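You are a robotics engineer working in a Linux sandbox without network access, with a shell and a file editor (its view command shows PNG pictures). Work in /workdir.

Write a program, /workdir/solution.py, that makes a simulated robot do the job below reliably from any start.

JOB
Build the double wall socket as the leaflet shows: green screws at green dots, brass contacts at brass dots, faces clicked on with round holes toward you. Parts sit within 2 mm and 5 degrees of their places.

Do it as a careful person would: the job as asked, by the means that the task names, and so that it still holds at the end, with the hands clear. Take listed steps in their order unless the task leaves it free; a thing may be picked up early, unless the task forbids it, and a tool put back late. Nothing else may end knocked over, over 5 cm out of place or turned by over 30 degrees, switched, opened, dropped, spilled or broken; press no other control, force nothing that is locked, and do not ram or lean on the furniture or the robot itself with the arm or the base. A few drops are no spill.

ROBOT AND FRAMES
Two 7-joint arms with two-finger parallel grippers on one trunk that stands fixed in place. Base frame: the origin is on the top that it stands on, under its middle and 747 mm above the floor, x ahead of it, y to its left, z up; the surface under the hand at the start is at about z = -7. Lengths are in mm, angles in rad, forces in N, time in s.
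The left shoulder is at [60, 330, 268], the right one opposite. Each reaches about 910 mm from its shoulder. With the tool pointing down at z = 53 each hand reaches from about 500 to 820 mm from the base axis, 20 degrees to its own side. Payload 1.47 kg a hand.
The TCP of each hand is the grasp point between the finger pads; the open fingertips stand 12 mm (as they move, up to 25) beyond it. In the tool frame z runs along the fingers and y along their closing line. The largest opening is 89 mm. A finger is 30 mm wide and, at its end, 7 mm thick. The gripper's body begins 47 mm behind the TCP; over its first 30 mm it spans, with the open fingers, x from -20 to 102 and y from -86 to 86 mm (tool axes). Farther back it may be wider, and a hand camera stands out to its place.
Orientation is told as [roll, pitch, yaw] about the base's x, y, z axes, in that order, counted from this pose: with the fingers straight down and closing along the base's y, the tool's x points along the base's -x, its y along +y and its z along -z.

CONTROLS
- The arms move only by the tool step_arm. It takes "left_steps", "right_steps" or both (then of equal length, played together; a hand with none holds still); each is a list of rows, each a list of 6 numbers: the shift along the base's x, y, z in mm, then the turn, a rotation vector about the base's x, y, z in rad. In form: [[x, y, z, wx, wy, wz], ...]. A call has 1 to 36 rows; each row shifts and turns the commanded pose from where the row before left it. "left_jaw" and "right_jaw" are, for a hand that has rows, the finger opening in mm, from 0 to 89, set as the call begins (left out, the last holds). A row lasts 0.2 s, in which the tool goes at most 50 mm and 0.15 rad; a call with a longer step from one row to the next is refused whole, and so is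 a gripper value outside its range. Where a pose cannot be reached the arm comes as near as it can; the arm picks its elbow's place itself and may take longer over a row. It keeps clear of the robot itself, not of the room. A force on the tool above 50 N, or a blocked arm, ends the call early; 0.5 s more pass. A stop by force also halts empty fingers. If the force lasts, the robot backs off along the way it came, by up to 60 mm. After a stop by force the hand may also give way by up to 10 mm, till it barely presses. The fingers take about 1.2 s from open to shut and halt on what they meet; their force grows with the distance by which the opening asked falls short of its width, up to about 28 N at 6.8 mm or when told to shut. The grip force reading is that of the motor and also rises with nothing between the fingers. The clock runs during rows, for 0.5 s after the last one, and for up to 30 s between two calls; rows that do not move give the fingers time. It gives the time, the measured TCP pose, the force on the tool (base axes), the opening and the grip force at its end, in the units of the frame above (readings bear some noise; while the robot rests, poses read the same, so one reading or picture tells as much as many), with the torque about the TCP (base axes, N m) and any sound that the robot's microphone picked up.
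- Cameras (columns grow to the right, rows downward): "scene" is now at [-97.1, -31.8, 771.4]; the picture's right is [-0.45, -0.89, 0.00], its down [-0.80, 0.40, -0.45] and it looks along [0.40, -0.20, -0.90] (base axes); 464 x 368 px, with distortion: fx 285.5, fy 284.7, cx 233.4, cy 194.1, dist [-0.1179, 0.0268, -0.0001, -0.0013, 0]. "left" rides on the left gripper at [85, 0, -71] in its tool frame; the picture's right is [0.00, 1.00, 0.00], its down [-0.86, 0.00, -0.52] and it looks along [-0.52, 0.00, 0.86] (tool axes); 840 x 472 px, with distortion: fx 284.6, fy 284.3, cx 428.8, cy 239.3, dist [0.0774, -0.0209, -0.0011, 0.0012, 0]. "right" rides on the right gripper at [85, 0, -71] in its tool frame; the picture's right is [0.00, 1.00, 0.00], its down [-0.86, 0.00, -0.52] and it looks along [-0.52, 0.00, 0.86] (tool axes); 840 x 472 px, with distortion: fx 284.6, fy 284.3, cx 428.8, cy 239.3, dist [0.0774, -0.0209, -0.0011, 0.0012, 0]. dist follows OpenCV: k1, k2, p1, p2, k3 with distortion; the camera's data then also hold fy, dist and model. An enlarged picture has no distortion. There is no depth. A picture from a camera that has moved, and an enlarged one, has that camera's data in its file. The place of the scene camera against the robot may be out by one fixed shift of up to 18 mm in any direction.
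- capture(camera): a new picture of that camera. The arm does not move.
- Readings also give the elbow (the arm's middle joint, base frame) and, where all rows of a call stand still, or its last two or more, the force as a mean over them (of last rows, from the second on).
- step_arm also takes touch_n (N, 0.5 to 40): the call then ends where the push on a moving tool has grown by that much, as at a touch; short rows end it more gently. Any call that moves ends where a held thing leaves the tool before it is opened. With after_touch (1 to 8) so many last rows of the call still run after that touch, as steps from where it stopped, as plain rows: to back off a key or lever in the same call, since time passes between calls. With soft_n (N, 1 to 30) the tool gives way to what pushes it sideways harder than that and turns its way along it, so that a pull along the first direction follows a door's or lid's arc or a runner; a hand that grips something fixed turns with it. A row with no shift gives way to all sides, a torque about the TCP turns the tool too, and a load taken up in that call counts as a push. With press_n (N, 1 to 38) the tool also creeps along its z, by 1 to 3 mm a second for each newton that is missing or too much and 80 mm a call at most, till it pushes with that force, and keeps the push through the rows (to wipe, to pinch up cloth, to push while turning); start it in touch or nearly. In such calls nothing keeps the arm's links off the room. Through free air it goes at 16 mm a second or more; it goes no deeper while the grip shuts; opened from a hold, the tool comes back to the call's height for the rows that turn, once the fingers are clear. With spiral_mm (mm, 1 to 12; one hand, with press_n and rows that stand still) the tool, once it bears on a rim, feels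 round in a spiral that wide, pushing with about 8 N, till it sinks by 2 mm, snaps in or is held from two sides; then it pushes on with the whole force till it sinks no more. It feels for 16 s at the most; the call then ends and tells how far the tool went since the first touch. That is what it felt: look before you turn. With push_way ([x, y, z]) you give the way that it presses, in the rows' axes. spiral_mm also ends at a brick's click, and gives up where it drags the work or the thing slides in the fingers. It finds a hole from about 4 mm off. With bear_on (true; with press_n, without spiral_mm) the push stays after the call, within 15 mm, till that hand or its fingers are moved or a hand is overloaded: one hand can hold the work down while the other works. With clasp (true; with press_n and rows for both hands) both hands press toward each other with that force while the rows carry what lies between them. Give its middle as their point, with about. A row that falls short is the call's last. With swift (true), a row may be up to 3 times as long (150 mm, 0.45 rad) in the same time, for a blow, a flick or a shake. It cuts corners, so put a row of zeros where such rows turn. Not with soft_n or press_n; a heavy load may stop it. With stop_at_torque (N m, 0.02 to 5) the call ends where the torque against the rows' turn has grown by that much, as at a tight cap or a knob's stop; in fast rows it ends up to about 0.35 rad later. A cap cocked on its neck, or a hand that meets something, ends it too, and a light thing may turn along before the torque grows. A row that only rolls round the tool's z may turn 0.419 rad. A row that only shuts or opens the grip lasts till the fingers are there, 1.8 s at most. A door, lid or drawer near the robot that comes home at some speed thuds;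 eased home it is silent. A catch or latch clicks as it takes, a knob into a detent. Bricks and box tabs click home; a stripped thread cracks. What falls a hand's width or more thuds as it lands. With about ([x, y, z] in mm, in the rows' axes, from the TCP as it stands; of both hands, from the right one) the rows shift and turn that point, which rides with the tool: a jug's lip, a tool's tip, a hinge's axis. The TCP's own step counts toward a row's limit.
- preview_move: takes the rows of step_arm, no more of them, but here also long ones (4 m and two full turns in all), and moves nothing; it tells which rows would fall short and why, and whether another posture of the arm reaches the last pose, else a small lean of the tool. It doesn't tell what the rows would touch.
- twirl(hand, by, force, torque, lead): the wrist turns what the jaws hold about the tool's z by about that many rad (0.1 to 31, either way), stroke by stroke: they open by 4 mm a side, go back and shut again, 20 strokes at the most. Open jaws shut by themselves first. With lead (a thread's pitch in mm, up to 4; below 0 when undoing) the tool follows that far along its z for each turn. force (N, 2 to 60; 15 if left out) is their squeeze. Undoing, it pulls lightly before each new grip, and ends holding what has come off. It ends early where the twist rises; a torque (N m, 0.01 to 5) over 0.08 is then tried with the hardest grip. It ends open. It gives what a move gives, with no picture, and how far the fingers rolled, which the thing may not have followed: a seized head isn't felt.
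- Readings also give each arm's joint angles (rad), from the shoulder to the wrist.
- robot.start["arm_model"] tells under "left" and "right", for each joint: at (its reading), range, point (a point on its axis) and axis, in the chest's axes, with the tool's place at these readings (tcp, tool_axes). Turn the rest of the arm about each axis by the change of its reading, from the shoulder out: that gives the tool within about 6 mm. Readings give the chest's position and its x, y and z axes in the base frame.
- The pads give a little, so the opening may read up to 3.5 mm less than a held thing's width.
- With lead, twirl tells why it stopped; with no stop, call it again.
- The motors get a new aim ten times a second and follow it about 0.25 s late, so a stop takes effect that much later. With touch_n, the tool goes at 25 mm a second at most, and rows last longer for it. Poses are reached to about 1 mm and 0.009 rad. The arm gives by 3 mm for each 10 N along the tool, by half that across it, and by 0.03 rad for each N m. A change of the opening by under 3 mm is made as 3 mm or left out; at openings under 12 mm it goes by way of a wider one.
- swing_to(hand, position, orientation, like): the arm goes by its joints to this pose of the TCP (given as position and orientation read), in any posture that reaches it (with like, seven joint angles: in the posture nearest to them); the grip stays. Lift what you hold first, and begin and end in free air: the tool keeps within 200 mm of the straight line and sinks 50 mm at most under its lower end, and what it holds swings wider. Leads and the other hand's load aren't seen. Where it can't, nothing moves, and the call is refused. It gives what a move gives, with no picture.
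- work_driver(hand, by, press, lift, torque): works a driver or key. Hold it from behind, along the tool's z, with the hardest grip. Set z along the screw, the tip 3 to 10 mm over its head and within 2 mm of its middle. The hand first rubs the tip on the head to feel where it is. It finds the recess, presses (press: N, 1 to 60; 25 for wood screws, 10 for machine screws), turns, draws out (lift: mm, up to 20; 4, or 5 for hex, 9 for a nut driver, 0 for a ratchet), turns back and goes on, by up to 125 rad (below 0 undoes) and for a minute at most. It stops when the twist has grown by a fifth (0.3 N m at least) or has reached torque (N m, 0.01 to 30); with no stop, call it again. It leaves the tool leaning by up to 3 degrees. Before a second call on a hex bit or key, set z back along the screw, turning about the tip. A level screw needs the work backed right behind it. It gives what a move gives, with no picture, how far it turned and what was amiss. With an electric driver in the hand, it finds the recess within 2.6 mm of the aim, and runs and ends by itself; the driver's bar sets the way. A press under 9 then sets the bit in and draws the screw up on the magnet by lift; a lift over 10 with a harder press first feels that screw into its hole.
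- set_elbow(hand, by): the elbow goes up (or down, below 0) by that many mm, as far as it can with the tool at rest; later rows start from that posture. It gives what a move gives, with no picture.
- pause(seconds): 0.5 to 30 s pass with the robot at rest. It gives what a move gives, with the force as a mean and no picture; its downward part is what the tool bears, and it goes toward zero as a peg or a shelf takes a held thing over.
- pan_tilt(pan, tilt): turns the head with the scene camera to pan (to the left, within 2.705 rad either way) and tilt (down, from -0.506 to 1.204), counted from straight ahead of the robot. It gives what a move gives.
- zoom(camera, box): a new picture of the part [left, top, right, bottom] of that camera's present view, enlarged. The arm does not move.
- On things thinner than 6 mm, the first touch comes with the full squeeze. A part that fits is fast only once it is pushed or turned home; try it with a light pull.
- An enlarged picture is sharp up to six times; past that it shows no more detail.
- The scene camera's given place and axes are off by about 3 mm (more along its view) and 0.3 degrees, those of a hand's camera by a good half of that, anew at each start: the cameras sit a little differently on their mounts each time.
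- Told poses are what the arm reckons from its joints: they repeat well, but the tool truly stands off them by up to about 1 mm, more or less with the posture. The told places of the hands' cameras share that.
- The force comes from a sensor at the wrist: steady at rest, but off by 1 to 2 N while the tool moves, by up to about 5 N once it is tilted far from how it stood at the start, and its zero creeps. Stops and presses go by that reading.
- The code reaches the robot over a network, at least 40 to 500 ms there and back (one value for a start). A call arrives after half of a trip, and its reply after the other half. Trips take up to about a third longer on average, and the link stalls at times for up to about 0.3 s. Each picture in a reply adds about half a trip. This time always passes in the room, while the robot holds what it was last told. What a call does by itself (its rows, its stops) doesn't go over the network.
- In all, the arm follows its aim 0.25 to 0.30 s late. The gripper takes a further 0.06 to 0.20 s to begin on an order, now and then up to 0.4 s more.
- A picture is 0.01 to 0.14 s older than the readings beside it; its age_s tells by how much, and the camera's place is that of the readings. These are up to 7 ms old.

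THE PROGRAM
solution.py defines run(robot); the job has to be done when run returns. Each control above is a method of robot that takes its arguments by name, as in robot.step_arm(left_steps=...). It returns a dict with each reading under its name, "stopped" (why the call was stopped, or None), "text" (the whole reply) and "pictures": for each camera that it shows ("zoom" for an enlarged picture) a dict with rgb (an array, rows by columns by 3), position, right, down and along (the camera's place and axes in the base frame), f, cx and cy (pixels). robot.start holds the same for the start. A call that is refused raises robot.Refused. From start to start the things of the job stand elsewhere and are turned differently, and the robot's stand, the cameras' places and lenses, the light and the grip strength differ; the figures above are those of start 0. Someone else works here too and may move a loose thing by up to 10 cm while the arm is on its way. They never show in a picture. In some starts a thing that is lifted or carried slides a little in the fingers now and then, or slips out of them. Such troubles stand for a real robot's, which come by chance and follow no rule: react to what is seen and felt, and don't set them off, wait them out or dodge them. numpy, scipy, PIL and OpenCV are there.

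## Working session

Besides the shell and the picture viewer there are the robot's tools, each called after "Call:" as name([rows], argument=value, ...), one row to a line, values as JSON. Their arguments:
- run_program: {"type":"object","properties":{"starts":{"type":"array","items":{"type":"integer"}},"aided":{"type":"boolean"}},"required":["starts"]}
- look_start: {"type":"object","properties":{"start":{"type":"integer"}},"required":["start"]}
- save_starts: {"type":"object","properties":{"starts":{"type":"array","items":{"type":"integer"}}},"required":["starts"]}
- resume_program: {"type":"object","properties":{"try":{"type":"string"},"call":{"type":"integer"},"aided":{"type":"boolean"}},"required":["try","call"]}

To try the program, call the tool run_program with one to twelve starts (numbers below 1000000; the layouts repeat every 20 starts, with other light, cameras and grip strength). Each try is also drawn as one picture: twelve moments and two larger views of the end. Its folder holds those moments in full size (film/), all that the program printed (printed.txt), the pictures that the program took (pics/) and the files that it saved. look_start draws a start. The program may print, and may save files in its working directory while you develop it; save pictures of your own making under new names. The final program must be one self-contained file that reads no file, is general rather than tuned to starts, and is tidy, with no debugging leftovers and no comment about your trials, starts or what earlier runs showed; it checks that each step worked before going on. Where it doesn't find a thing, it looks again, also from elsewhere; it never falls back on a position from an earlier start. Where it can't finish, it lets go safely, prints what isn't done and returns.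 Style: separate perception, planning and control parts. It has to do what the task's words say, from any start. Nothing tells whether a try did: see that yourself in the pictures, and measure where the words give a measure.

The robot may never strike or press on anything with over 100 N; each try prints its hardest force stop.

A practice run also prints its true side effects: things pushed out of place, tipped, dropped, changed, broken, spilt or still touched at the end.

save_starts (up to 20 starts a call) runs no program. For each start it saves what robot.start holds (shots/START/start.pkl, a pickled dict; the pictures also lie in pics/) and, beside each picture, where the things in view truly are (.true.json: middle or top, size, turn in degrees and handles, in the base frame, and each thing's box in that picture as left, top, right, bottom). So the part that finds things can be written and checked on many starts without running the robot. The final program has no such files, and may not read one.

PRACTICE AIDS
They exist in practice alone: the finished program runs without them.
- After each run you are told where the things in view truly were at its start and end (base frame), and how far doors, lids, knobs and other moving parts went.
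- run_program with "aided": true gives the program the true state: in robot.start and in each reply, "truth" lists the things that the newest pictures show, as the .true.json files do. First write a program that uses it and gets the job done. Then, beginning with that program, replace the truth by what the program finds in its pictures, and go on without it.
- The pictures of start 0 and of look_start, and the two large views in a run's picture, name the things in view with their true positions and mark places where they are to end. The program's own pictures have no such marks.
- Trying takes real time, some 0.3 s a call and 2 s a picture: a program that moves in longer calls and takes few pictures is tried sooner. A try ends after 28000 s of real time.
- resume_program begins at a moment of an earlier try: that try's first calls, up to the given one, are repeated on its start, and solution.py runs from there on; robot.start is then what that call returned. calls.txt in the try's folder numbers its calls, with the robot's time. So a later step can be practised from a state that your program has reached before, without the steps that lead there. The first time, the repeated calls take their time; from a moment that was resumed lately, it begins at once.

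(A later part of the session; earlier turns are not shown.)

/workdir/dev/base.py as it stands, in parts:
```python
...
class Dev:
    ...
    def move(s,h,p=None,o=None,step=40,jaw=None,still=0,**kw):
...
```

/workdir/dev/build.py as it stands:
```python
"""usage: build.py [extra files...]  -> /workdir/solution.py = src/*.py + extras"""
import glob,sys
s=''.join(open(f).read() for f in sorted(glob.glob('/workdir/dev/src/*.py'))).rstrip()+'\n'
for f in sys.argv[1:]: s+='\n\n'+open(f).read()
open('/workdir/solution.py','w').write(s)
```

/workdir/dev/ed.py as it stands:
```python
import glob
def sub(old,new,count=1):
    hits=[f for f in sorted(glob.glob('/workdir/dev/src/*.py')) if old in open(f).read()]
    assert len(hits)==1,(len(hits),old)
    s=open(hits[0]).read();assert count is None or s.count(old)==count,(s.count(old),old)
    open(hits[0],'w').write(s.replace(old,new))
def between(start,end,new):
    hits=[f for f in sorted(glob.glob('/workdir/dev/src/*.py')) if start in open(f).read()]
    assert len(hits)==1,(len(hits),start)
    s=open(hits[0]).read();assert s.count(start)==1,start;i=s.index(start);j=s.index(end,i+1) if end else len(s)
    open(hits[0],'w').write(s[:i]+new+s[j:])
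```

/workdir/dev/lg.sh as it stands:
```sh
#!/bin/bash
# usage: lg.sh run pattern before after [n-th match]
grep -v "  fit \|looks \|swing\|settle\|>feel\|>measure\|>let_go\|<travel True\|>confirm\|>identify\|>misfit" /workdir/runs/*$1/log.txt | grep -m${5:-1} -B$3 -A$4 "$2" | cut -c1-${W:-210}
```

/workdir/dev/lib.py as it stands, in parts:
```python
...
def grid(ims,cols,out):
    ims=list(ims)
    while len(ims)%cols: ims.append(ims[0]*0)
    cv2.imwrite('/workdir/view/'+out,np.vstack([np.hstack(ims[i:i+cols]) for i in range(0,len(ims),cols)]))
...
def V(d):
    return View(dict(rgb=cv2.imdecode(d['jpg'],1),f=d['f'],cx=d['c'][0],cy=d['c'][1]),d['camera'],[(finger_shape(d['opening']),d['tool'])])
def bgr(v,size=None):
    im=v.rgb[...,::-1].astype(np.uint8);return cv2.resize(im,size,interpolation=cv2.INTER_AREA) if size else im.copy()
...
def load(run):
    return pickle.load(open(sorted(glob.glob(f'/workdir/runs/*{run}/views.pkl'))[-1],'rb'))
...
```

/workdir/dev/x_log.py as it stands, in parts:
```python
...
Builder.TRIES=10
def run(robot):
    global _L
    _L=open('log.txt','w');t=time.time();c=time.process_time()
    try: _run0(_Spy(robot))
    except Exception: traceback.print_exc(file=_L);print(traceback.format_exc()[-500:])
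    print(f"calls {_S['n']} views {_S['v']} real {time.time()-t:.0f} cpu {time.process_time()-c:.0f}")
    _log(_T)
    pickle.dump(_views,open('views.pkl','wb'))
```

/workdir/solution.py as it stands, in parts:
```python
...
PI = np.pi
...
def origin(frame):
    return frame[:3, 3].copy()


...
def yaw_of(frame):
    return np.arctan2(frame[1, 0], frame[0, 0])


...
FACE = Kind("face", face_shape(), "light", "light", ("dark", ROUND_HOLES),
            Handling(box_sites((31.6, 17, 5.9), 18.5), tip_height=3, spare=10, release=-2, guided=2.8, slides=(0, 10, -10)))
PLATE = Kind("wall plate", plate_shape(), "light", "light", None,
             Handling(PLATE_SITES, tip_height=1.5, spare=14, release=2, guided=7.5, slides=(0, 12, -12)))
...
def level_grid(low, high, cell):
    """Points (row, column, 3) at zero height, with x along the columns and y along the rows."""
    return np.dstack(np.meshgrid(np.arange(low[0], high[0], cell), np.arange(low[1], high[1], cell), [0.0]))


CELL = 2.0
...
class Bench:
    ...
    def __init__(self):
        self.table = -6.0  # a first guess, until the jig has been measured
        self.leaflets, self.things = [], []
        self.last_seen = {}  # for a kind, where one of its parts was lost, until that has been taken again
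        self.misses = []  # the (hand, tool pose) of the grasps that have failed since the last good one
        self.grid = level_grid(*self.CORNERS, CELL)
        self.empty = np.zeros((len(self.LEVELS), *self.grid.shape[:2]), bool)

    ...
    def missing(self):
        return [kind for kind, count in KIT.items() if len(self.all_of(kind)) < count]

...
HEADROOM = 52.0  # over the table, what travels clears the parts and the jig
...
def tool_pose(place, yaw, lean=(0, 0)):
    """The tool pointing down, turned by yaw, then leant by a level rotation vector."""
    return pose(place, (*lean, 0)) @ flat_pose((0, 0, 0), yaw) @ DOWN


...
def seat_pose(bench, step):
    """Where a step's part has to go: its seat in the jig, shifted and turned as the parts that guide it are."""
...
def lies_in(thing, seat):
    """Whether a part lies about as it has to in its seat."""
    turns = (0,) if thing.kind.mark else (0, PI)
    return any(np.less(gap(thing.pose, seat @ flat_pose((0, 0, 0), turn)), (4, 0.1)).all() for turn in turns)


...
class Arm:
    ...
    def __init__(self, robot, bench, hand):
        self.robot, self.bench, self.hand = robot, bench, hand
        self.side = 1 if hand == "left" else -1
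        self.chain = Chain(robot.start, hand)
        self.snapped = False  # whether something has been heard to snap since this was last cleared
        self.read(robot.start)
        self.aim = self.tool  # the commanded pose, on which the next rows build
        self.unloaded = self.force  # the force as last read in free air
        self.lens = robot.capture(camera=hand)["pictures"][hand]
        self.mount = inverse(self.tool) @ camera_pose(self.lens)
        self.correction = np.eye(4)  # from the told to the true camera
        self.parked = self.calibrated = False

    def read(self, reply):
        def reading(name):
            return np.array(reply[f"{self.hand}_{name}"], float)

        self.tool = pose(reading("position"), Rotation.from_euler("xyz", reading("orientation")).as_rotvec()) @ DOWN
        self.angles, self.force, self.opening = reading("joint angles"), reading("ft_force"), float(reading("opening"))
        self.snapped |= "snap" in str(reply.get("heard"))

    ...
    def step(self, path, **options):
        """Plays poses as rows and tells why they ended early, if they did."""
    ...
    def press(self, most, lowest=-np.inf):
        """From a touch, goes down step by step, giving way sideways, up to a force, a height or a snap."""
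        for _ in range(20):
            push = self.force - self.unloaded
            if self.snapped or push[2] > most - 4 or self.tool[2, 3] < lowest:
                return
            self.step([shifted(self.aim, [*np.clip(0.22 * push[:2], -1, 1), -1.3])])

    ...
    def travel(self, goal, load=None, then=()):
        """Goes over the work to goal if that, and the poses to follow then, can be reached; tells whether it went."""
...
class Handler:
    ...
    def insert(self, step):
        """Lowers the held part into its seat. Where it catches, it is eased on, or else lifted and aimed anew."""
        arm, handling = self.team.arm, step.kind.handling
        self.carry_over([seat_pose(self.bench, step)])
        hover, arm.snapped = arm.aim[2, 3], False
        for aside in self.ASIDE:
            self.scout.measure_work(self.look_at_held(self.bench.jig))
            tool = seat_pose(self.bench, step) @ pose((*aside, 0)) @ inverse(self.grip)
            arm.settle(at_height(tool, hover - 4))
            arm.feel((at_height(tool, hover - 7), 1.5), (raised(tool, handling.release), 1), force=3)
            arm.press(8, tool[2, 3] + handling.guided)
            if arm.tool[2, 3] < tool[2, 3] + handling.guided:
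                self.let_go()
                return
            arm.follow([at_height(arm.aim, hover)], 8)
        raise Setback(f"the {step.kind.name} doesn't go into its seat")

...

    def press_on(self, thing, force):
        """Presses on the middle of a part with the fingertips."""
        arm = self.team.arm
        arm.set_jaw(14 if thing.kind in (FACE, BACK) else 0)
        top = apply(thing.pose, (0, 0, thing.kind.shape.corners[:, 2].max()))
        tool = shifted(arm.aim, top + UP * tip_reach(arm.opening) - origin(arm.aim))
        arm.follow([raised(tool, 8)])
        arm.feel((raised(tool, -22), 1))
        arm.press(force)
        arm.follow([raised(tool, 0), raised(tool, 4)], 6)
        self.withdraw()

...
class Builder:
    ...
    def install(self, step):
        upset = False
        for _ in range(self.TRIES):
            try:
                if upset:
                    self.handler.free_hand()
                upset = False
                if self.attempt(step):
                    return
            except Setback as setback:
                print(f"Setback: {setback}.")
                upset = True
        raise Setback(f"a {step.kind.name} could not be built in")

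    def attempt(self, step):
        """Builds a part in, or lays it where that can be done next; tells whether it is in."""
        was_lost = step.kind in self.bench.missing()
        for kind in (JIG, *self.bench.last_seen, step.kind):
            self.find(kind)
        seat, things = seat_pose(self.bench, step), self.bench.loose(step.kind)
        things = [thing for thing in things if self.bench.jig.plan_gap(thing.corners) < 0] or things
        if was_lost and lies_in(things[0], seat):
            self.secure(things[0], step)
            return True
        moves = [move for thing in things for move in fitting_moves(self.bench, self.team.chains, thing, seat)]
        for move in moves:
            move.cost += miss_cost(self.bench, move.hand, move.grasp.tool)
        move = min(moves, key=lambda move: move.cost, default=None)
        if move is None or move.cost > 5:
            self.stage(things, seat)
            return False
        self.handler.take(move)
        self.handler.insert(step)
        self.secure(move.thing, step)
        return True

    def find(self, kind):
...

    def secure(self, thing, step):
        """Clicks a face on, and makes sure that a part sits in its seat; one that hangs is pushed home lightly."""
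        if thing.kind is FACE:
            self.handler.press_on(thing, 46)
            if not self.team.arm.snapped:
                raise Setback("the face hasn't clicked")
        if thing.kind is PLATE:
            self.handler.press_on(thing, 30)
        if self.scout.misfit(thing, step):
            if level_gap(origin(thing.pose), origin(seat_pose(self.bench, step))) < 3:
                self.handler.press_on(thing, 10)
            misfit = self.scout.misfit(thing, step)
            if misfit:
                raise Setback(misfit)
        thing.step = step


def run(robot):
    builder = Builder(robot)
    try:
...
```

```bash
cd /workdir/dev; python3 - <<'E'
from ed import *
sub('''        self.snapped = False  # whether something has been heard to snap since this was last cleared
''','')
sub('''        self.snapped |= "snap" in''','''        self.bench.snapped |= "snap" in''')
sub('''            if self.snapped or push''','''            if self.bench.snapped or push''')
sub('''        self.grid = level_grid(*self.CORNERS, CELL)
''','''        self.snapped = False  # whether something has been heard to snap in the present step
        self.grid = level_grid(*self.CORNERS, CELL)
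''')
sub('hover, arm.snapped = arm.aim[2, 3], False','hover = arm.aim[2, 3]')
sub('''        upset = False
        for _ in range(self.TRIES):''','''        upset = self.bench.snapped = False
        for _ in range(self.TRIES):''')
sub('''        was_lost = step.kind in self.bench.missing()
''','')
sub('''        if was_lost and lies_in(things[0], seat):
            self.secure(things[0], step)
            return True
''','''        for thing in things:
            if lies_in(thing, seat) and self.handler.stand_over(seat) and self.secure(thing, step):
                return True
''')
sub('''        self.secure(move.thing, step)
        return True
''','''        return self.secure(move.thing, step)
''')
between('    def secure(','def run(robot)','''    def secure(self, thing, step):
        """Clicks a face on and pushes a part that hangs home lightly; tells whether the part then sits in its seat."""
        if thing.kind in (FACE, PLATE):
            self.handler.press_on(thing, 46 if thing.kind is FACE else 20)
        misfit = self.scout.misfit(thing, step)
        if thing.kind is FACE:
            misfit = None if self.bench.snapped else "the face hasn't clicked"
        elif misfit and lies_in(thing, seat_pose(self.bench, step)):
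            self.handler.press_on(thing, 10)
            misfit = self.scout.misfit(thing, step)
        if misfit:
            print(f"Setback: {misfit}.")
        else:
            thing.step = step
            self.bench.last_seen.pop(thing.kind, None)
        return not misfit


''')
sub('''    def press_on(self''','''    def stand_over(self, seat):
        """Takes the empty hand over a seat; tells whether it got there."""
        above = np.r_[origin(seat)[:2], self.bench.table + HEADROOM + 55]
        return any(self.team.arm.travel(tool_pose(above, yaw_of(seat) + turn)) for turn in (0, PI))

    def press_on(self''')
E
python3 build.py x_log.py; python3 -m pyflakes ../solution.py 2>&1 | head
```

```text
python3.13: No module named pyflakes
```

Call:
run_program(starts=[60,62,63,64,65,66,67,69,71,78])

```text
start 60: the program ran to its end; ended at 877 s after 464 calls; force stops 0; side effects: none; picture: runs/020_start60/film.png
truly, at the start (base frame, mm): socket bracket middle [331.0, -28.0, 0.0], turned -36.0 degrees; socket back middle [435.0, 137.0, -2.0], turned -6.0 degrees; brass contact middle [217.0, -330.0, 5.0], turned -10.0 degrees; tinned contact middle [206.0, -389.0, 5.0], turned -10.0 degrees; socket bracket middle [264.0, 107.0, 0.0], turned -176.0 degrees; socket back middle [112.0, -144.0, -2.0], turned 61.0 degrees; brass contact middle [211.0, -359.0, 5.0], turned -10.0 degrees; tinned contact middle [200.0, -418.0, 5.0], turned -10.0 degrees; wall plate middle [201.0, -551.0, 13.0], turned 47.0 degrees; socket face middle [158.0, -493.0, -1.0], turned 157.0 degrees; socket face middle [447.0, 12.0, -1.0], turned 109.0 degrees; zinc bracket middle [143.0, -639.0, 0.0], turned -79.0 degrees; zinc bracket middle [222.0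, -627.0, 0.0], turned 87.0 degrees; leaflet middle [588.0, -275.0, 123.0], turned -101.0 degrees; bare zinc bracket middle [305.0, -819.0, 0.0], turned -7.0 degrees; zinc bracket middle [329.0, -742.0, 0.0], turned 178.0 degrees
truly, at the end (base frame, mm): socket bracket middle [270.0, -209.0, 12.0], turned -10.0 degrees; socket back middle [279.0, -157.0, 12.0], turned -10.0 degrees; socket back middle [271.0, -209.0, 12.0], turned -10.0 degrees; wall plate middle [275.0, -183.0, 31.0], turned -101.0 degrees; socket face middle [271.0, -209.0, 26.0], turned -10.0 degrees; socket face middle [279.0, -157.0, 26.0], turned -10.0 degrees; zinc bracket middle [143.0, -639.0, 0.0], turned -79.0 degrees; zinc bracket middle [222.0, -627.0, 0.0], turned 87.0 degrees; zinc bracket middle [329.0, -742.0, 0.0], turned 178.0 degrees; bare zinc bracket middle [305.0, -819.0, 0.0], turned -7.0 degrees; zinc bracket middle [340.0, -602.0, 0.0], turned 19.0 degrees
Setback: the left hand finds no way to a brass contact.
Setback: the left hand finds no way to a brass contact.
Setback: the left hand finds no way to a brass contact.
Setback: the left hand finds no way to a brass contact.
Setback: the left hand finds no way to a brass contact.
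The double wall socket is built.
calls 464 views 89 real 851 cpu 45

start 62: the program ran to its end; ended at 585 s after 371 calls; force stops 0; side effects: none; picture: runs/020_start62/film.png
truly, at the start (base frame, mm): socket bracket middle [194.0, 91.0, 9.0], turned -29.0 degrees; socket back middle [429.0, -163.0, 7.0], turned 173.0 degrees; socket bracket middle [385.0, 123.0, 9.0], turned 159.0 degrees; socket back middle [430.0, -30.0, 7.0], turned 74.0 degrees; wall plate middle [144.0, -171.0, 1.0], turned 74.0 degrees; socket face middle [186.0, -365.0, 8.0], turned -32.0 degrees; socket face middle [172.0, 5.0, 8.0], turned 51.0 degrees; leaflet middle [588.0, -214.0, 131.0], turned -102.0 degrees; zinc bracket middle [361.0, -509.0, 9.0], turned 3.0 degrees; zinc bracket middle [241.0, -501.0, 9.0], turned 71.0 degrees; zinc bracket middle [349.0, -599.0, 9.0], turned 177.0 degrees
truly, at the end (base frame, mm): socket back middle [307.0, -13.0, 20.0], turned -11.0 degrees; socket bracket middle [297.0, -64.0, 21.0], turned -11.0 degrees; socket back middle [296.0, -64.0, 20.0], turned -11.0 degrees; wall plate middle [301.0, -39.0, 40.0], turned -101.0 degrees; socket face middle [296.0, -64.0, 35.0], turned -11.0 degrees; socket face middle [307.0, -13.0, 35.0], turned -11.0 degrees; zinc bracket middle [303.0, -753.0, 9.0], turned -17.0 degrees; bare zinc bracket middle [323.0, -675.0, 9.0], turned -8.0 degrees; zinc bracket middle [161.0, -490.0, 9.0], turned -95.0 degrees; zinc bracket middle [241.0, -501.0, 9.0], turned 71.0 degrees; zinc bracket middle [349.0, -599.0, 9.0], turned 177.0 degrees
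Setback: the left hand finds no way to a face.
Setback: the right hand finds no way to a face.
The double wall socket is built.
calls 371 views 74 real 576 cpu 26

start 63: the program ran to its end; ended at 468 s after 247 calls; force stops 1, the hardest at 245 N; side effects: none; picture: runs/020_start63/film.png
truly, at the start (base frame, mm): socket bracket middle [275.0, 214.0, 1.0], turned 23.0 degrees; socket back middle [208.0, 402.0, -2.0], turned -105.0 degrees; brass contact middle [299.0, -109.0, 5.0], turned 12.0 degrees; tinned contact middle [311.0, -168.0, 5.0], turned 12.0 degrees; socket bracket middle [239.0, 324.0, 1.0], turned -168.0 degrees; socket back middle [161.0, 117.0, -2.0], turned -73.0 degrees; brass contact middle [305.0, -139.0, 5.0], turned 12.0 degrees; tinned contact middle [317.0, -198.0, 5.0], turned 12.0 degrees; wall plate middle [229.0, -414.0, 13.0], turned 49.0 degrees; socket face middle [367.0, 458.0, 0.0], turned 92.0 degrees; leaflet middle [522.0, 183.0, 123.0], turned -97.0 degrees; zinc bracket middle [534.0, -362.0, 1.0], turned 26.0 degrees; zinc bracket middle [294.0, -407.0, 1.0], turned 121.0 degrees; zinc bracket middle [557.0, -450.0, 1.0], turned -160.0 degrees
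truly, at the end (base frame, mm): socket bracket middle [291.0, 74.0, 13.0], turned 12.0 degrees; socket back middle [208.0, 402.0, -2.0], turned -105.0 degrees; brass contact middle [299.0, -109.0, 5.0], turned 12.0 degrees; tinned contact middle [311.0, -168.0, 5.0], turned 12.0 degrees; socket bracket middle [181.0, -140.0, 1.0], turned -168.0 degrees; socket back middle [161.0, 117.0, -2.0], turned -73.0 degrees; brass contact middle [305.0, -139.0, 5.0], turned 12.0 degrees; tinned contact middle [317.0, -198.0, 5.0], turned 12.0 degrees; wall plate middle [378.0, -330.0, -7.0], turned -79.0 degrees; socket face middle [141.0, -402.0, 0.0], turned -156.0 degrees; socket face middle [367.0, 458.0, 0.0], turned 92.0 degrees
Setback: stopped in row 23 (right hand): the force on the tool passed its limit at 245 N (the readings are from after the stop); the commanded pose is now the measured one.
Setback: the right hand finds no way to a bracket.
Setback: the right hand finds no way to a bracket.
Setback: the right hand finds no way to a bracket.
Setback: the fingers meet something over a bracket.
Setback: stopped in row 13 (left hand): the held thing left the tool; the commanded pose is now the measured one.
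Setback: the right hand finds no way to a bracket.
Setback: the right hand finds no way to a bracket.
Setback: the right hand finds no way to a bracket.
Stopped: a bracket could not be built in. Not built in: bracket, back, back, brass contact, brass contact, tinned contact, tinned contact, face, face, wall plate.
calls 247 views 82 real 501 cpu 131

start 64: the program ran to its end; ended at 628 s after 372 calls; force stops 0; side effects: none; picture: runs/020_start64/film.png
truly, at the start (base frame, mm): socket bracket middle [467.0, 386.0, 8.0], turned -14.0 degrees; socket back middle [494.0, 259.0, 5.0], turned -87.0 degrees; brass contact middle [308.0, 145.0, 12.0], turned -14.0 degrees; socket bracket middle [353.0, 449.0, 8.0], turned 143.0 degrees; socket back middle [606.0, 521.0, 5.0], turned 79.0 degrees; brass contact middle [301.0, 116.0, 12.0], turned -14.0 degrees; wall plate middle [189.0, -48.0, 12.0], turned 125.0 degrees; socket face middle [252.0, -58.0, 7.0], turned 89.0 degrees; leaflet middle [667.0, 210.0, 130.0], turned -101.0 degrees; zinc bracket middle [410.0, -185.0, 8.0], turned 0.0 degrees; zinc bracket middle [290.0, -170.0, 8.0], turned 68.0 degrees; zinc bracket middle [392.0, -274.0, 8.0], turned 174.0 degrees; zinc bracket middle [211.0, -155.0, 8.0], turned -98.0 degrees
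truly, at the end (base frame, mm): socket bracket middle [370.0, 262.0, 20.0], turned -14.0 degrees; socket back middle [370.0, 262.0, 19.0], turned -14.0 degrees; brass contact middle [372.0, 267.0, 24.0], turned 166.0 degrees; socket bracket middle [383.0, 313.0, 20.0], turned -14.0 degrees; socket back middle [383.0, 313.0, 19.0], turned -14.0 degrees; wall plate middle [376.0, 288.0, 39.0], turned 76.0 degrees; socket face middle [383.0, 313.0, 33.0], turned -14.0 degrees; socket face middle [370.0, 262.0, 33.0], turned -14.0 degrees; zinc bracket middle [133.0, -785.0, 8.0], turned -112.0 degrees; bare zinc bracket middle [260.0, -751.0, 8.0], turned 157.0 degrees; zinc bracket middle [285.0, -675.0, 8.0], turned -24.0 degrees; zinc bracket middle [295.0, -595.0, 8.0], turned 160.0 degrees
The double wall socket is built.
calls 372 views 99 real 633 cpu 34

start 65: the program ran to its end; ended at 798 s after 400 calls; force stops 0; side effects: none; picture: runs/020_start65/film.png
truly, at the start (base frame, mm): socket bracket middle [199.0, 177.0, 3.0], turned 43.0 degrees; socket back middle [382.0, 123.0, 1.0], turned -11.0 degrees; socket bracket middle [332.0, 313.0, 3.0], turned 149.0 degrees; socket back middle [455.0, -26.0, 1.0], turned -71.0 degrees; wall plate middle [388.0, -286.0, 5.0], turned -129.0 degrees; socket face middle [210.0, -299.0, 2.0], turned -119.0 degrees; socket face middle [504.0, 368.0, 2.0], turned 10.0 degrees; leaflet middle [596.0, 67.0, 126.0], turned -86.0 degrees; zinc bracket middle [474.0, -374.0, 3.0], turned 11.0 degrees; zinc bracket middle [354.0, -383.0, 3.0], turned 79.0 degrees; zinc bracket middle [251.0, -429.0, 3.0], turned -80.0 degrees; zinc bracket middle [461.0, -484.0, 3.0], turned -168.0 degrees
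truly, at the end (base frame, mm): socket back middle [267.0, 70.0, 15.0], turned 4.0 degrees; socket bracket middle [267.0, 69.0, 15.0], turned 4.0 degrees; socket back middle [270.0, 18.0, 15.0], turned 4.0 degrees; wall plate middle [268.0, 44.0, 34.0], turned 94.0 degrees; socket face middle [270.0, 18.0, 29.0], turned 4.0 degrees; socket face middle [267.0, 70.0, 29.0], turned 4.0 degrees
Setback: the left hand finds no way to a face.
Setback: the left hand finds no way to a face.
Setback: the left hand finds no way to a face.
Setback: the left hand finds no way to a face.
Setback: the left hand finds no way to a face.
Setback: the left hand finds no way to a face.
The double wall socket is built.
calls 400 views 73 real 723 cpu 21

start 66: the program ran to its end; ended at 711 s after 469 calls; force stops 1, the hardest at 50 N; side effects: none; picture: runs/020_start66/film.png
truly, at the start (base frame, mm): socket bracket middle [209.0, 87.0, 5.0], turned 13.0 degrees; socket back middle [397.0, 279.0, 2.0], turned -27.0 degrees; brass contact middle [302.0, -248.0, 9.0], turned 3.0 degrees; tinned contact middle [305.0, -308.0, 9.0], turned 3.0 degrees; socket bracket middle [376.0, 77.0, 5.0], turned -162.0 degrees; socket back middle [400.0, 166.0, 2.0], turned -59.0 degrees; brass contact middle [304.0, -278.0, 9.0], turned 3.0 degrees; tinned contact middle [307.0, -338.0, 9.0], turned 3.0 degrees; wall plate middle [463.0, -216.0, 7.0], turned -144.0 degrees; socket face middle [317.0, -390.0, 4.0], turned 26.0 degrees; socket face middle [149.0, 231.0, 4.0], turned -133.0 degrees; leaflet middle [653.0, -69.0, 127.0], turned -86.0 degrees; zinc bracket middle [497.0, -534.0, 5.0], turned 17.0 degrees; zinc bracket middle [378.0, -555.0,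 5.0], turned 85.0 degrees
truly, at the end (base frame, mm): socket back middle [323.0, -66.0, 16.0], turned 3.0 degrees; socket bracket middle [322.0, -66.0, 17.0], turned 3.0 degrees; socket back middle [325.0, -118.0, 16.0], turned 3.0 degrees; wall plate middle [323.0, -92.0, 36.0], turned 93.0 degrees; socket face middle [323.0, -66.0, 30.0], turned 3.0 degrees; socket face middle [325.0, -118.0, 30.0], turned 3.0 degrees; zinc bracket middle [299.0, -564.0, 5.0], turned -81.0 degrees
Setback: a bracket is no longer where it was.
Setback: stopped in row 3 (left hand): the force on the tool passed its limit at 50 N (the readings are from after the stop); the commanded pose is now the measured one.
Setback: the fingers meet something over a tinned contact.
Setback: the right hand finds no way to a face.
Setback: the right hand finds no way to a face.
Setback: the right hand finds no way to a face.
Setback: the right hand finds no way to a face.
Setback: the wall plate doesn't go into its seat.
The double wall socket is built.
calls 469 views 86 real 728 cpu 22

start 67: the program ran to its end; ended at 643 s after 353 calls; force stops 0; side effects: none; picture: runs/020_start67/film.png
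truly, at the start (base frame, mm): socket bracket middle [229.0, 111.0, 7.0], turned 25.0 degrees; socket back middle [445.0, -130.0, 5.0], turned 178.0 degrees; brass contact middle [264.0, -180.0, 12.0], turned -8.0 degrees; socket bracket middle [220.0, 190.0, 7.0], turned 173.0 degrees; socket back middle [485.0, 177.0, 5.0], turned 135.0 degrees; brass contact middle [259.0, -210.0, 12.0], turned -8.0 degrees; wall plate middle [275.0, -415.0, 16.0], turned -158.0 degrees; socket face middle [252.0, -336.0, 6.0], turned -20.0 degrees; socket face middle [457.0, -20.0, 6.0], turned -140.0 degrees; leaflet middle [616.0, -102.0, 129.0], turned -100.0 degrees; zinc bracket middle [344.0, -506.0, 7.0], turned -11.0 degrees; zinc bracket middle [391.0, -588.0, 7.0], turned 180.0 degrees; bare zinc bracket middle [370.0, -665.0, 7.0], turned -5.0 degrees
truly, at the end (base frame, mm): socket back middle [312.0, -57.0, 18.0], turned -8.0 degrees; socket back middle [320.0, -5.0, 18.0], turned -8.0 degrees; wall plate middle [316.0, -31.0, 38.0], turned 82.0 degrees; socket face middle [320.0, -5.0, 33.0], turned -8.0 degrees; socket face middle [312.0, -57.0, 33.0], turned -8.0 degrees; zinc bracket middle [353.0, -744.0, 7.0], turned -14.0 degrees; bare zinc bracket middle [370.0, -665.0, 7.0], turned -5.0 degrees; zinc bracket middle [229.0, -468.0, 7.0], turned 57.0 degrees
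Setback: the fingers meet something over a bracket.
Setback: a bracket is no longer where it was.
The double wall socket is built.
calls 353 views 81 real 621 cpu 22

start 69: the program ran to its end; ended at 688 s after 376 calls; force stops 0; side effects: none; picture: runs/020_start69/film.png
truly, at the start (base frame, mm): socket bracket middle [176.0, 26.0, 9.0], turned 52.0 degrees; socket back middle [399.0, 102.0, 7.0], turned -14.0 degrees; brass contact middle [298.0, -181.0, 14.0], turned 10.0 degrees; tinned contact middle [308.0, -240.0, 14.0], turned 10.0 degrees; socket bracket middle [140.0, 207.0, 9.0], turned -158.0 degrees; socket back middle [429.0, -106.0, 7.0], turned 120.0 degrees; brass contact middle [303.0, -211.0, 14.0], turned 10.0 degrees; tinned contact middle [313.0, -270.0, 14.0], turned 10.0 degrees; wall plate middle [424.0, -174.0, 19.0], turned -123.0 degrees; socket face middle [263.0, -383.0, 8.0], turned -100.0 degrees; socket face middle [424.0, 2.0, 8.0], turned -19.0 degrees; leaflet middle [623.0, -47.0, 131.0], turned -85.0 degrees; zinc bracket middle [411.0, -476.0, 9.0], turned 92.0 degrees; zinc bracket middle [527.0, -440.0, 9.0], turned 24.0 degrees; zinc bracket middle [333.0, -495.0, 9.0], turned -74.0 degrees
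truly, at the end (base frame, mm): socket back middle [305.0, -48.0, 20.0], turned 10.0 degrees; brass contact middle [304.0, -44.0, 25.0], turned 10.0 degrees; tinned contact middle [306.0, -54.0, 25.0], turned 10.0 degrees; socket back middle [295.0, 3.0, 20.0], turned 10.0 degrees; brass contact middle [294.0, 8.0, 25.0], turned 11.0 degrees; tinned contact middle [296.0, -2.0, 25.0], turned 10.0 degrees; wall plate middle [300.0, -23.0, 40.0], turned 100.0 degrees; socket face middle [305.0, -48.0, 34.0], turned 10.0 degrees; socket face middle [295.0, 3.0, 34.0], turned 10.0 degrees
Setback: the right hand finds no way to a bracket.
Setback: the right hand finds no way to a bracket.
The double wall socket is built.
calls 376 views 75 real 648 cpu 30

start 71: the program ran to its end; ended at 750 s after 415 calls; force stops 0; side effects: none; picture: runs/020_start71/film.png
truly, at the start (base frame, mm): socket bracket middle [146.0, 201.0, 8.0], turned 39.0 degrees; socket back middle [382.0, 433.0, 5.0], turned 137.0 degrees; brass contact middle [254.0, -94.0, 12.0], turned 3.0 degrees; tinned contact middle [258.0, -154.0, 12.0], turned 3.0 degrees; socket bracket middle [335.0, 301.0, 8.0], turned 180.0 degrees; socket back middle [369.0, 147.0, 5.0], turned 126.0 degrees; brass contact middle [256.0, -124.0, 12.0], turned 3.0 degrees; tinned contact middle [260.0, -184.0, 12.0], turned 3.0 degrees; wall plate middle [269.0, -320.0, 12.0], turned -107.0 degrees; socket face middle [353.0, -242.0, 7.0], turned 6.0 degrees; socket face middle [206.0, 395.0, 7.0], turned 131.0 degrees; leaflet middle [588.0, 136.0, 130.0], turned -89.0 degrees; zinc bracket middle [401.0, -364.0, 8.0], turned 28.0 degrees; zinc bracket middle [289.0, -408.0,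 8.0], turned 96.0 degrees
truly, at the end (base frame, mm): socket back middle [273.0, 89.0, 19.0], turned 3.0 degrees; brass contact middle [277.0, 42.0, 24.0], turned 4.0 degrees; tinned contact middle [277.0, 32.0, 24.0], turned 3.0 degrees; socket bracket middle [273.0, 89.0, 20.0], turned 3.0 degrees; socket back middle [277.0, 37.0, 19.0], turned 4.0 degrees; brass contact middle [272.0, 94.0, 24.0], turned 3.0 degrees; tinned contact middle [273.0, 84.0, 24.0], turned 3.0 degrees; wall plate middle [274.0, 63.0, 39.0], turned 94.0 degrees; socket face middle [273.0, 89.0, 33.0], turned 4.0 degrees; socket face middle [277.0, 37.0, 33.0], turned 4.0 degrees
Setback: the right hand finds no way to a bracket.
Setback: the right hand finds no way to a bracket.
Setback: a spot that seemed free is taken.
The double wall socket is built.
calls 415 views 86 real 711 cpu 29

start 78: the program ran to its end; ended at 747 s after 414 calls; force stops 1, the hardest at 50 N; side effects: none; picture: runs/020_start78/film.png
truly, at the start (base frame, mm): socket bracket middle [250.0, 67.0, 2.0], turned -23.0 degrees; socket back middle [144.0, -42.0, 0.0], turned 165.0 degrees; brass contact middle [268.0, -220.0, 7.0], turned -4.0 degrees; tinned contact middle [263.0, -280.0, 7.0], turned -4.0 degrees; socket bracket middle [398.0, 176.0, 2.0], turned -152.0 degrees; socket back middle [143.0, 244.0, 0.0], turned 140.0 degrees; brass contact middle [265.0, -250.0, 7.0], turned -4.0 degrees; tinned contact middle [261.0, -310.0, 7.0], turned -4.0 degrees; wall plate middle [441.0, 26.0, 1.0], turned 174.0 degrees; socket face middle [335.0, -418.0, 1.0], turned 102.0 degrees; socket face middle [421.0, 295.0, 1.0], turned -44.0 degrees; leaflet middle [638.0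, -101.0, 125.0], turned -96.0 degrees
truly, at the end (base frame, mm): socket bracket middle [311.0, -42.0, 14.0], turned -4.0 degrees; socket back middle [307.0, -93.0, 13.0], turned -4.0 degrees; wall plate middle [309.0, -67.0, 33.0], turned 86.0 degrees; socket face middle [307.0, -93.0, 28.0], turned -4.0 degrees; socket face middle [311.0, -41.0, 28.0], turned -4.0 degrees; zinc bracket middle [224.0, -533.0, 2.0], turned -88.0 degrees; zinc bracket middle [304.0, -533.0, 2.0], turned 78.0 degrees
Setback: the right arm falls short of a pose.
Setback: stopped in row 7 (right hand): the held thing left the tool; the commanded pose is now the measured one.
Setback: the fingers have missed a brass contact.
Setback: stopped in row 24 (left hand): the force on the tool passed its limit at 50 N (the readings are from after the stop); the commanded pose is now the measured one.
The double wall socket is built.
calls 414 views 83 real 708 cpu 25
```

```bash
cd /workdir/dev; W=260 ./lg.sh 020_start63 "245 N" 26 70
```

```text
  82   86.7 v36   >look_round
  83   86.7 v37  <survey None table -11.1 missing [] leaflets [[682.0, -666.0], [424.0, 192.0]]
        jig@[297.65, 48.39, 0.88, 0.01, 0.35, 11.67]
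        tray@[308.41, -153.51, -4.89, 0.03, 0.02, 11.58]
        bracket@[275.6, 213.88, -10.81, 0.0, -0.03, 22.81]
        face@[367.41, 458.4, -11.18, -0.03, -0.03, 92.11]
        brass contact@[299.73, -109.41, -4.89, 0.0, 0.0, 11.66]
        brass contact@[305.69, -138.51, -5.15, 1.81, 0.08, 11.53]
        tinned contact@[311.7, -168.31, -4.89, -0.0, 0.0, 11.54]
        tinned contact@[317.8, -197.76, -4.89, -0.01, -0.0, 11.54]
        wall plate@[228.79, -413.16, 8.32, -0.24, 1.14, 138.75]
        bracket@[237.67, 325.63, -10.47, -0.02, -0.03, -168.0]
        back@[159.69, 117.94, -10.71, -0.05, 0.06, -72.97]
        back@[205.95, 403.45, -10.59, -0.05, 0.08, -105.18]
        face@[139.86, -401.7, -10.94, -0.01, -0.01, -155.86]
  83   86.7 v37  >install bracket(0, 26.0, 0)
  83   86.7 v37   >stage . [297.81, 48.41, 27.38, 0.01, 0.35, 11.67]
  83   86.7 v37    >take right wall plate@[228.79, -413.16, 8.32, -0.24, 1.14, 138.75] tool[229.92, -414.28, 35.62, -0.25, -15.0, 138.82] w21.4 o35.4 c-0.57 ->[380.0, -330.0, -11.12, 0.0, 0.0, 11.67]
  83   86.7 v37     >travel [120.0, 710.0, 370.0, 180.0, 0.0, 90.0]
  86   97.5 v37     >travel [240.25, -423.63, 87.62, -179.75, 15.0, -41.18]
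  89  100.9 v38      <identify 0.855172872543335 wall plate@[228.76, -412.68, 9.63, -0.37, 1.04, 138.72]
  89  100.9 v38     <confirm None wall plate@[228.76, -412.68, 9.63, -0.37, 1.04, 138.72] table -11.1
  91  106.7 v38     <feel False tool [229.8, -413.7, 37.0, -0.4, -15.01, 139.0] off [-0.1   0.15  0.05] F [0.7 0.8 0.1] o 35.9
  93  109.4 v38    >lay_down .
  93  109.4 v38     >travel [378.14, -330.4, 68.01, 180.0, 16.14, -168.33] (56, 3) .
  97  115.7 v39     <measure_grip [5.97, -0.08, 26.86, 179.99, -16.12, -179.99] 
  98  121.7 v39      STOP stopped in row 23 (right hand): the force on the tool passed its limit at 245 N (the readings are from after the stop); the commanded pose is now the measured one
  98  121.7 v39      !feel stopped in row 23 (right hand): the force on the tool passed its limit at 245 N (the readings are from after the stop); the commanded pose is now the measured one
  98  121.7 v39     !lay_down stopped in row 23 (right hand): the force on the tool passed its limit at 245 N (the readings are from after the stop); the commanded pose is now the measured one
  98  121.7 v39    !stage stopped in row 23 (right hand): the force on the tool passed its limit at 245 N (the readings are from after the stop); the commanded pose is now the measured one
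  98  121.7 v39   >free_hand
 100  125.0 v39    >lay_down .
 100  125.0 v39     >travel [378.3, -330.28, 68.34, 179.99, 16.12, -168.33] (56, 3) .
 103  126.9 v40     <measure_grip [6.28, -0.84, 27.22, 179.49, -7.36, 179.49] 
 104  132.8 v40     <feel True tool [381.8, -329.6, 18.8, 0.92, -7.96, 11.06] off [-0.17 -0.5  -0.02] F [ 0.1 -0.1  0.4] o 21.6
 106  135.6 v40   >take right bracket@[237.67, 325.63, -10.47, -0.02, -0.03, -168.0] tool[235.07, 337.95, 17.72, -0.02, -0.03, -168.0] w4.6 o20.6 c-0.60 ->[292.39, 73.85, 0.89, 0.01, 0.35, 11.67]
 107  136.6 v40    >travel [235.1, 337.94, 69.72, -179.98, 0.03, 12.0]
 108  136.6 v40     PREVIEW right hand would fall short: row 18 (row 18: the arm would meet the other arm; short by 49.0 mm and 0.14 rad; another posture of the arm reaches the last pose)
 109  136.6 v40     PREVIEW right hand would fall short: row 25 (row 25: the arm would meet the other arm; short by 50.0 mm and 0.14 rad; another posture of the arm reaches the last pose)
 109  136.6 v40    <travel False 
 109  136.6 v40    !take the right hand finds no way to a bracket
 109  136.6 v40   >free_hand
 110  138.8 v40   >take left bracket@[275.6, 213.88, -10.81, 0.0, -0.03, 22.81] tool[280.48, 202.26, 17.37, 0.0, -0.03, 22.81] w4.6 o20.6 c0.26 ->[292.39, 73.85, 0.89, 0.01, 0.35, 11.67]
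 110  138.8 v40    >travel [120.0, -710.0, 370.0, -180.0, 0.0, -90.0]
 113  147.1 v40    >travel [280.46, 202.25, 69.37, 180.0, 0.03, -157.19]
 117  155.9 v41     <identify 0.7647640705108643 bracket@[274.75, 213.92, -10.91, 0.0, -0.01, 22.76]
 117  155.9 v41    <confirm None bracket@[274.75, 213.92, -10.91, 0.0, -0.01, 22.76] table -11.1
 119  161.9 v41    <feel False tool [279.4, 202.2, 17.3, 0.0, 0.0, 22.8] off [-0.25 -0.1   0.05] F [0.2 0.  0.3] o 20.0
 121  164.6 v41   >insert bracket(0, 26.0, 0)
 121  164.6 v41    >travel [294.83, 61.48, 69.19, 179.99, -0.35, -168.33] (188, 3) .
 124  167.8 v42    <measure_grip [-0.13, 12.49, 28.13, -180.0, -0.01, -179.93] 
 124  167.8 v42    <measure_work None jig [296.56, 48.62, 0.54, 0.03, 0.0, 11.46] 
 126  177.6 v42    <feel False tool [293.3, 61.9, 29.5, 0.11, 0.29, 11.52] off [-0.43  0.05  0.27] F [0.3 0.1 0. ] o 4.9
 128  180.6 v42   >secure bracket@[290.78, 74.19, 1.39, 0.11, 0.29, 11.45] bracket(0, 26.0, 0)
 129  180.6 v43     <measure_work None jig [296.63, 48.37, 0.58, 0.04, 0.01, 11.41] 
 129  180.6 v43    <misfit None bracket rel [-0.28, 0.44, 0.01, -0.0, -0.03, 0.05]
 129  180.6 v43   <secure True 
 129  180.6 v43  >install bracket(0, -26.0, 0)
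 129  180.6 v43   >take right bracket@[237.67, 325.63, -10.47, -0.02, -0.03, -168.0] tool[235.07, 337.95, 17.72, -0.02, -0.03, -168.0] w4.6 o20.6 c0.00 ->[301.77, 22.88, 0.56, 0.04, 0.01, 11.41]
 129  180.6 v43    >travel [120.0, 710.0, 370.0, 180.0, 0.0, 90.0]
 133  190.6 v43    >travel [235.1, 337.94, 69.72, -179.98, 0.03, 12.0]
 133  190.6 v43    <travel False 
 133  190.6 v43    !take the right hand finds no way to a bracket
 133  190.6 v43   >free_hand
 134  192.9 v43   >take right bracket@[237.67, 325.63, -10.47, -0.02, -0.03, -168.0] tool[235.07, 337.95, 17.72, -0.02, -0.03, -168.0] w4.6 o20.6 c2.40 ->[301.77, 22.88, 0.56, 0.04, 0.01, 11.41]
 135  193.7 v43    >travel [235.1, 337.94, 69.72, -179.98, 0.03, 12.0]
 135  193.7 v43    <travel False 
 135  193.7 v43    !take the right hand finds no way to a bracket
 135  193.7 v43   >free_hand
 136  195.9 v43   >stage . [301.77, 22.88, 0.56, 0.04, 0.01, 11.41]
 136  195.9 v43    >take left bracket@[237.67, 325.63, -10.47, -0.02, -0.03, -168.0] tool[228.22, 331.68, 18.69, -0.03, 25.0, -78.01] w8.2 o24.2 c-0.50 ->[180.0, -140.0, -11.42, 0.0, 0.0, 11.41]
 137  201.2 v43     >travel [233.29, 307.97, 70.69, -179.97, -25.0, 101.99]
 141  207.2 v44      <identify 0.7387734211539272 bracket@[238.77, 324.69, -10.74, 0.0, 0.01, -168.09]
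 141  207.2 v44     <confirm None bracket@[238.77, 324.69, -10.74, 0.0, 0.01, -168.09] table -11.4
 143  212.1 v44     <feel True tool [229.9, 327.5, 28.0, 0.11, 24.87, -78.09] off [-0.32  0.88  0.43] F [0.2 0.2 1.7] o 24.0
 143  212.1 v44     !take the fingers meet something over a bracket
 143  212.1 v44    !stage the fingers meet something over a bracket
 143  212.1 v44   >free_hand
 145  215.4 v44   >stage . [301.77, 22.88, 0.56, 0.04, 0.01, 11.41]
 145  215.4 v44    >take left bracket@[238.77, 324.69, -10.74, 0.0, 0.01, -168.09] tool[285.25, 334.49, 14.82, -0.0, -0.0, 11.91] w33.2 o49.2 c0.69 ->[180.0, -140.0, -11.42, 0.0, 0.0, 11.41]
 146  221.2 v44     >travel [285.25, 334.5, 66.82, -180.0, 0.0, -168.09]
 151  231.8 v45      <identify 0.815193235874176 bracket@[238.85, 323.93, -10.54, -0.0, 0.01, -168.16]
 151  231.8 v45     <confirm None bracket@[238.85, 323.93, -10.54, -0.0, 0.01, -168.16] table -11.4
 153  237.6 v45     <feel False tool [285.1, 333.3, 15.2, 0.11, 0.0, 11.92] off [-0.2  -0.4   0.15] F [ 0.4 -0.4  0.1] o 48.9
 155  240.3 v45    >lay_down .
 155  240.3 v45     >travel [133.74, -149.34, 66.41, 180.0, -0.01, 11.41] (188, 3) .
 158  247.4 v46     <measure_grip [47.31, 0.09, 25.95, -179.99, 0.05, 0.02] 
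 159  253.6 v46     <feel True tool [133.1, -150.0, 15.4, 0.0, -0.23, -168.74] off [-0.51 -0.7   0.  ] F [ 0.4 -0.2  0.5] o 32.4
 161  256.9 v46   >take left bracket@[179.41, -140.86, -10.74, 0.01, 0.18, 11.24] tool[181.96, -153.21, 17.44, 0.01, 0.18, 11.24] w4.6 o20.6 c-1.10 ->[301.77, 22.88, 0.56, 0.04, 0.01, 11.41]
 162  258.1 v46    >travel [182.12, -153.18, 69.44, 179.99, -0.18, -168.76]
 165  264.1 v47     <identify 0.7315555214881897 bracket@[179.5, -140.74, -10.83, -0.01, -0.03, 11.32]
 165  264.1 v47    <confirm None bracket@[179.5, -140.74, -10.83, -0.01, -0.03, 11.32] table -11.4
 167  270.1 v47    <feel False tool [182.2, -153.3, 17.7, -0.29, 0.11, 11.29] off [ 0.14 -0.2   0.3 ] F [ 0.3 -0.2  0. ] o 20.5
 169  272.9 v47   >insert bracket(0, -26.0, 0)
 169  272.9 v47    >travel [304.38, 10.53, 69.11, 179.96, -0.01, -168.59] (188, 3) .
 171  275.7 v47     STOP stopped in row 13 (left hand): the held thing left the tool; the commanded pose is now the measured one
 171  275.7 v47     !travel stopped in row 13 (left hand): the held thing left the tool; the commanded pose is now the measured one
```

View /workdir/runs/020_start63/film.png

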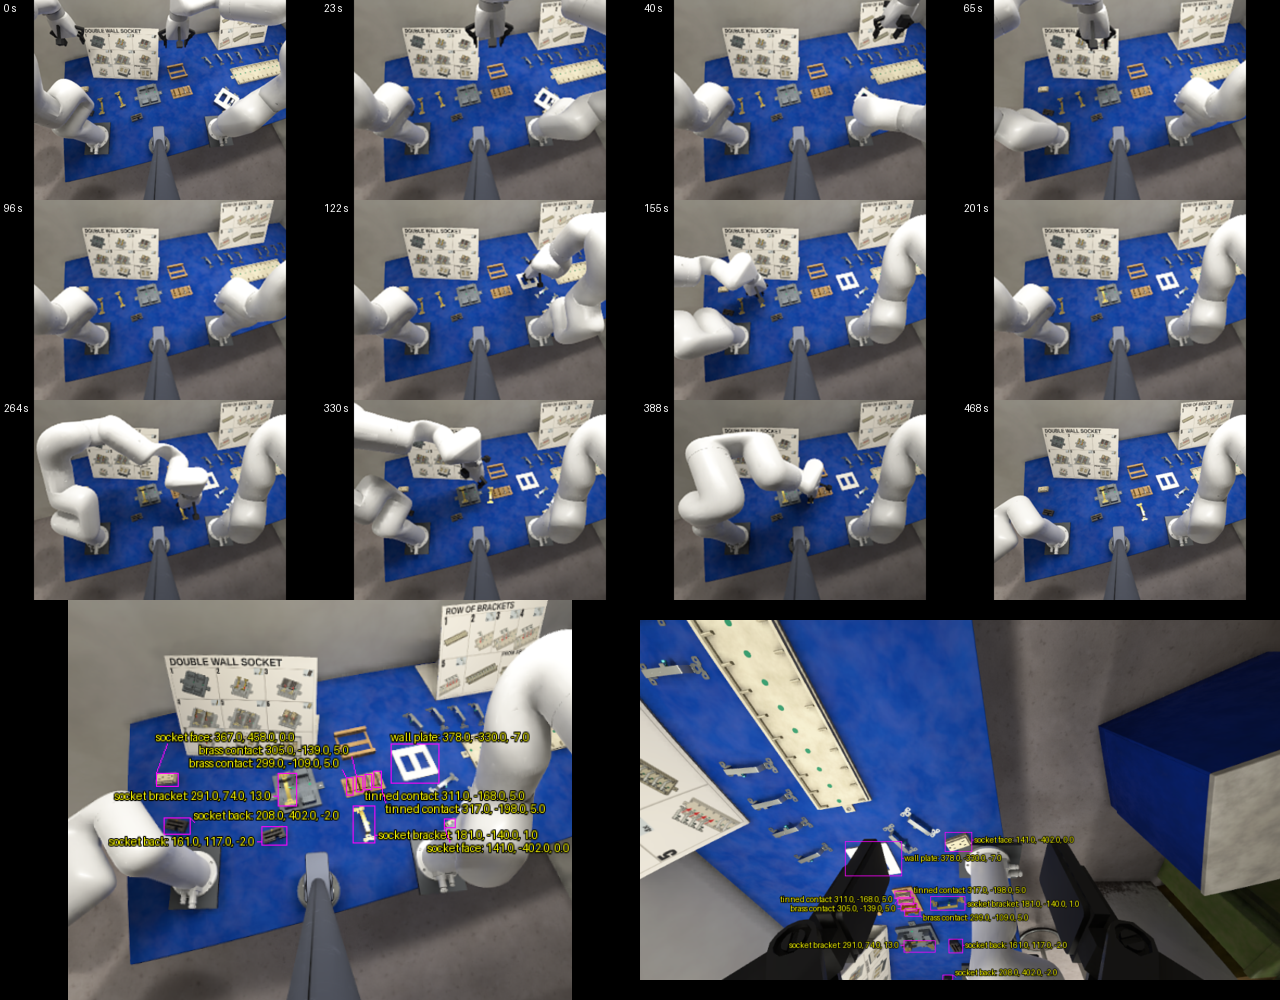

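```bash
cd /workdir; sed -n 90,106p runs/020_start63/calls.txt | cut -c1-420; grep -n -A14 "  93  109.4 v38    >lay_down" runs/020_start63/log.txt | cut -c1-220; cd dev; python3 -c "
from lib import *
o=load('020_start63');grid([bgr(V(o[i]),(840,472)) for i in (38,39,40)],2,'a.png')"
```

```text
90 102.7 s step_arm
91 106.7 s step_arm
92 108.0 s step_arm
93 109.4 s step_arm
94 109.5 s preview_move
95 114.2 s step_arm
96 115.7 s swing_to
97 115.7 s zoom
98 121.7 s step_arm
99 123.2 s step_arm
100 125.0 s step_arm
101 125.1 s preview_move
102 126.9 s step_arm
103 126.9 s zoom
104 132.8 s step_arm
105 133.8 s step_arm
106 135.6 s step_arm
223:  93  109.4 v38    >lay_down .
224-  93  109.4 v38     >travel [378.14, -330.4, 68.01, 180.0, 16.14, -168.33] (56, 3) .
225-  95  114.2 v38     <travel True 
226-  95  114.2 v38     >swing [378.1, -330.45, 68.05, -179.98, 16.16, -168.3] [ 0.1 -0.3 -0.1  3.   0.2  0.2  2.7]
227-  96  115.7 v38     <swing None tool [377.9, -330.3, 68.0, 0.0, -16.33, 11.69] off [0. 0. 0.] F [-0.3 -0.3 -0.8] o 21.6
228-  97  115.7 v39     >measure_grip . wall plate@[379.85, -329.88, 40.88, -0.0, -0.19, 11.69] [5.71, 0.02, 26.59, 180.0, -16.14, 180.0]
229-  97  115.7 v39        fit wall plate fit[379.7, -330.01, 40.55, -0.01, -0.21, 11.68] s0.72 n313 d [-0.2 -0.1 -0.3 -0.  -0.  -0. ]
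230-  97  115.7 v39        fit wall plate fit[379.79, -329.98, 40.46, -0.02, -0.23, 11.67] s0.74 n313 d [-0.1 -0.1 -0.4 -0.  -0.  -0. ]
231-  97  115.7 v39     <measure_grip [5.97, -0.08, 26.86, 179.99, -16.12, -179.99] 
232-  97  115.7 v39     >feel . . .
233-  98  121.7 v39      STOP stopped in row 23 (right hand): the force on the tool passed its limit at 245 N (the readings are from after the stop); the commanded pose is now the measured one
234-  98  121.7 v39      !feel stopped in row 23 (right hand): the force on the tool passed its limit at 245 N (the readings are from after the stop); the commanded pose is now the measured one
235-  98  121.7 v39     !lay_down stopped in row 23 (right hand): the force on the tool passed its limit at 245 N (the readings are from after the stop); the commanded pose is now the measured one
236-  98  121.7 v39    !stage stopped in row 23 (right hand): the force on the tool passed its limit at 245 N (the readings are from after the stop); the commanded pose is now the measured one
237-  98  121.7 v39   >free_hand
```

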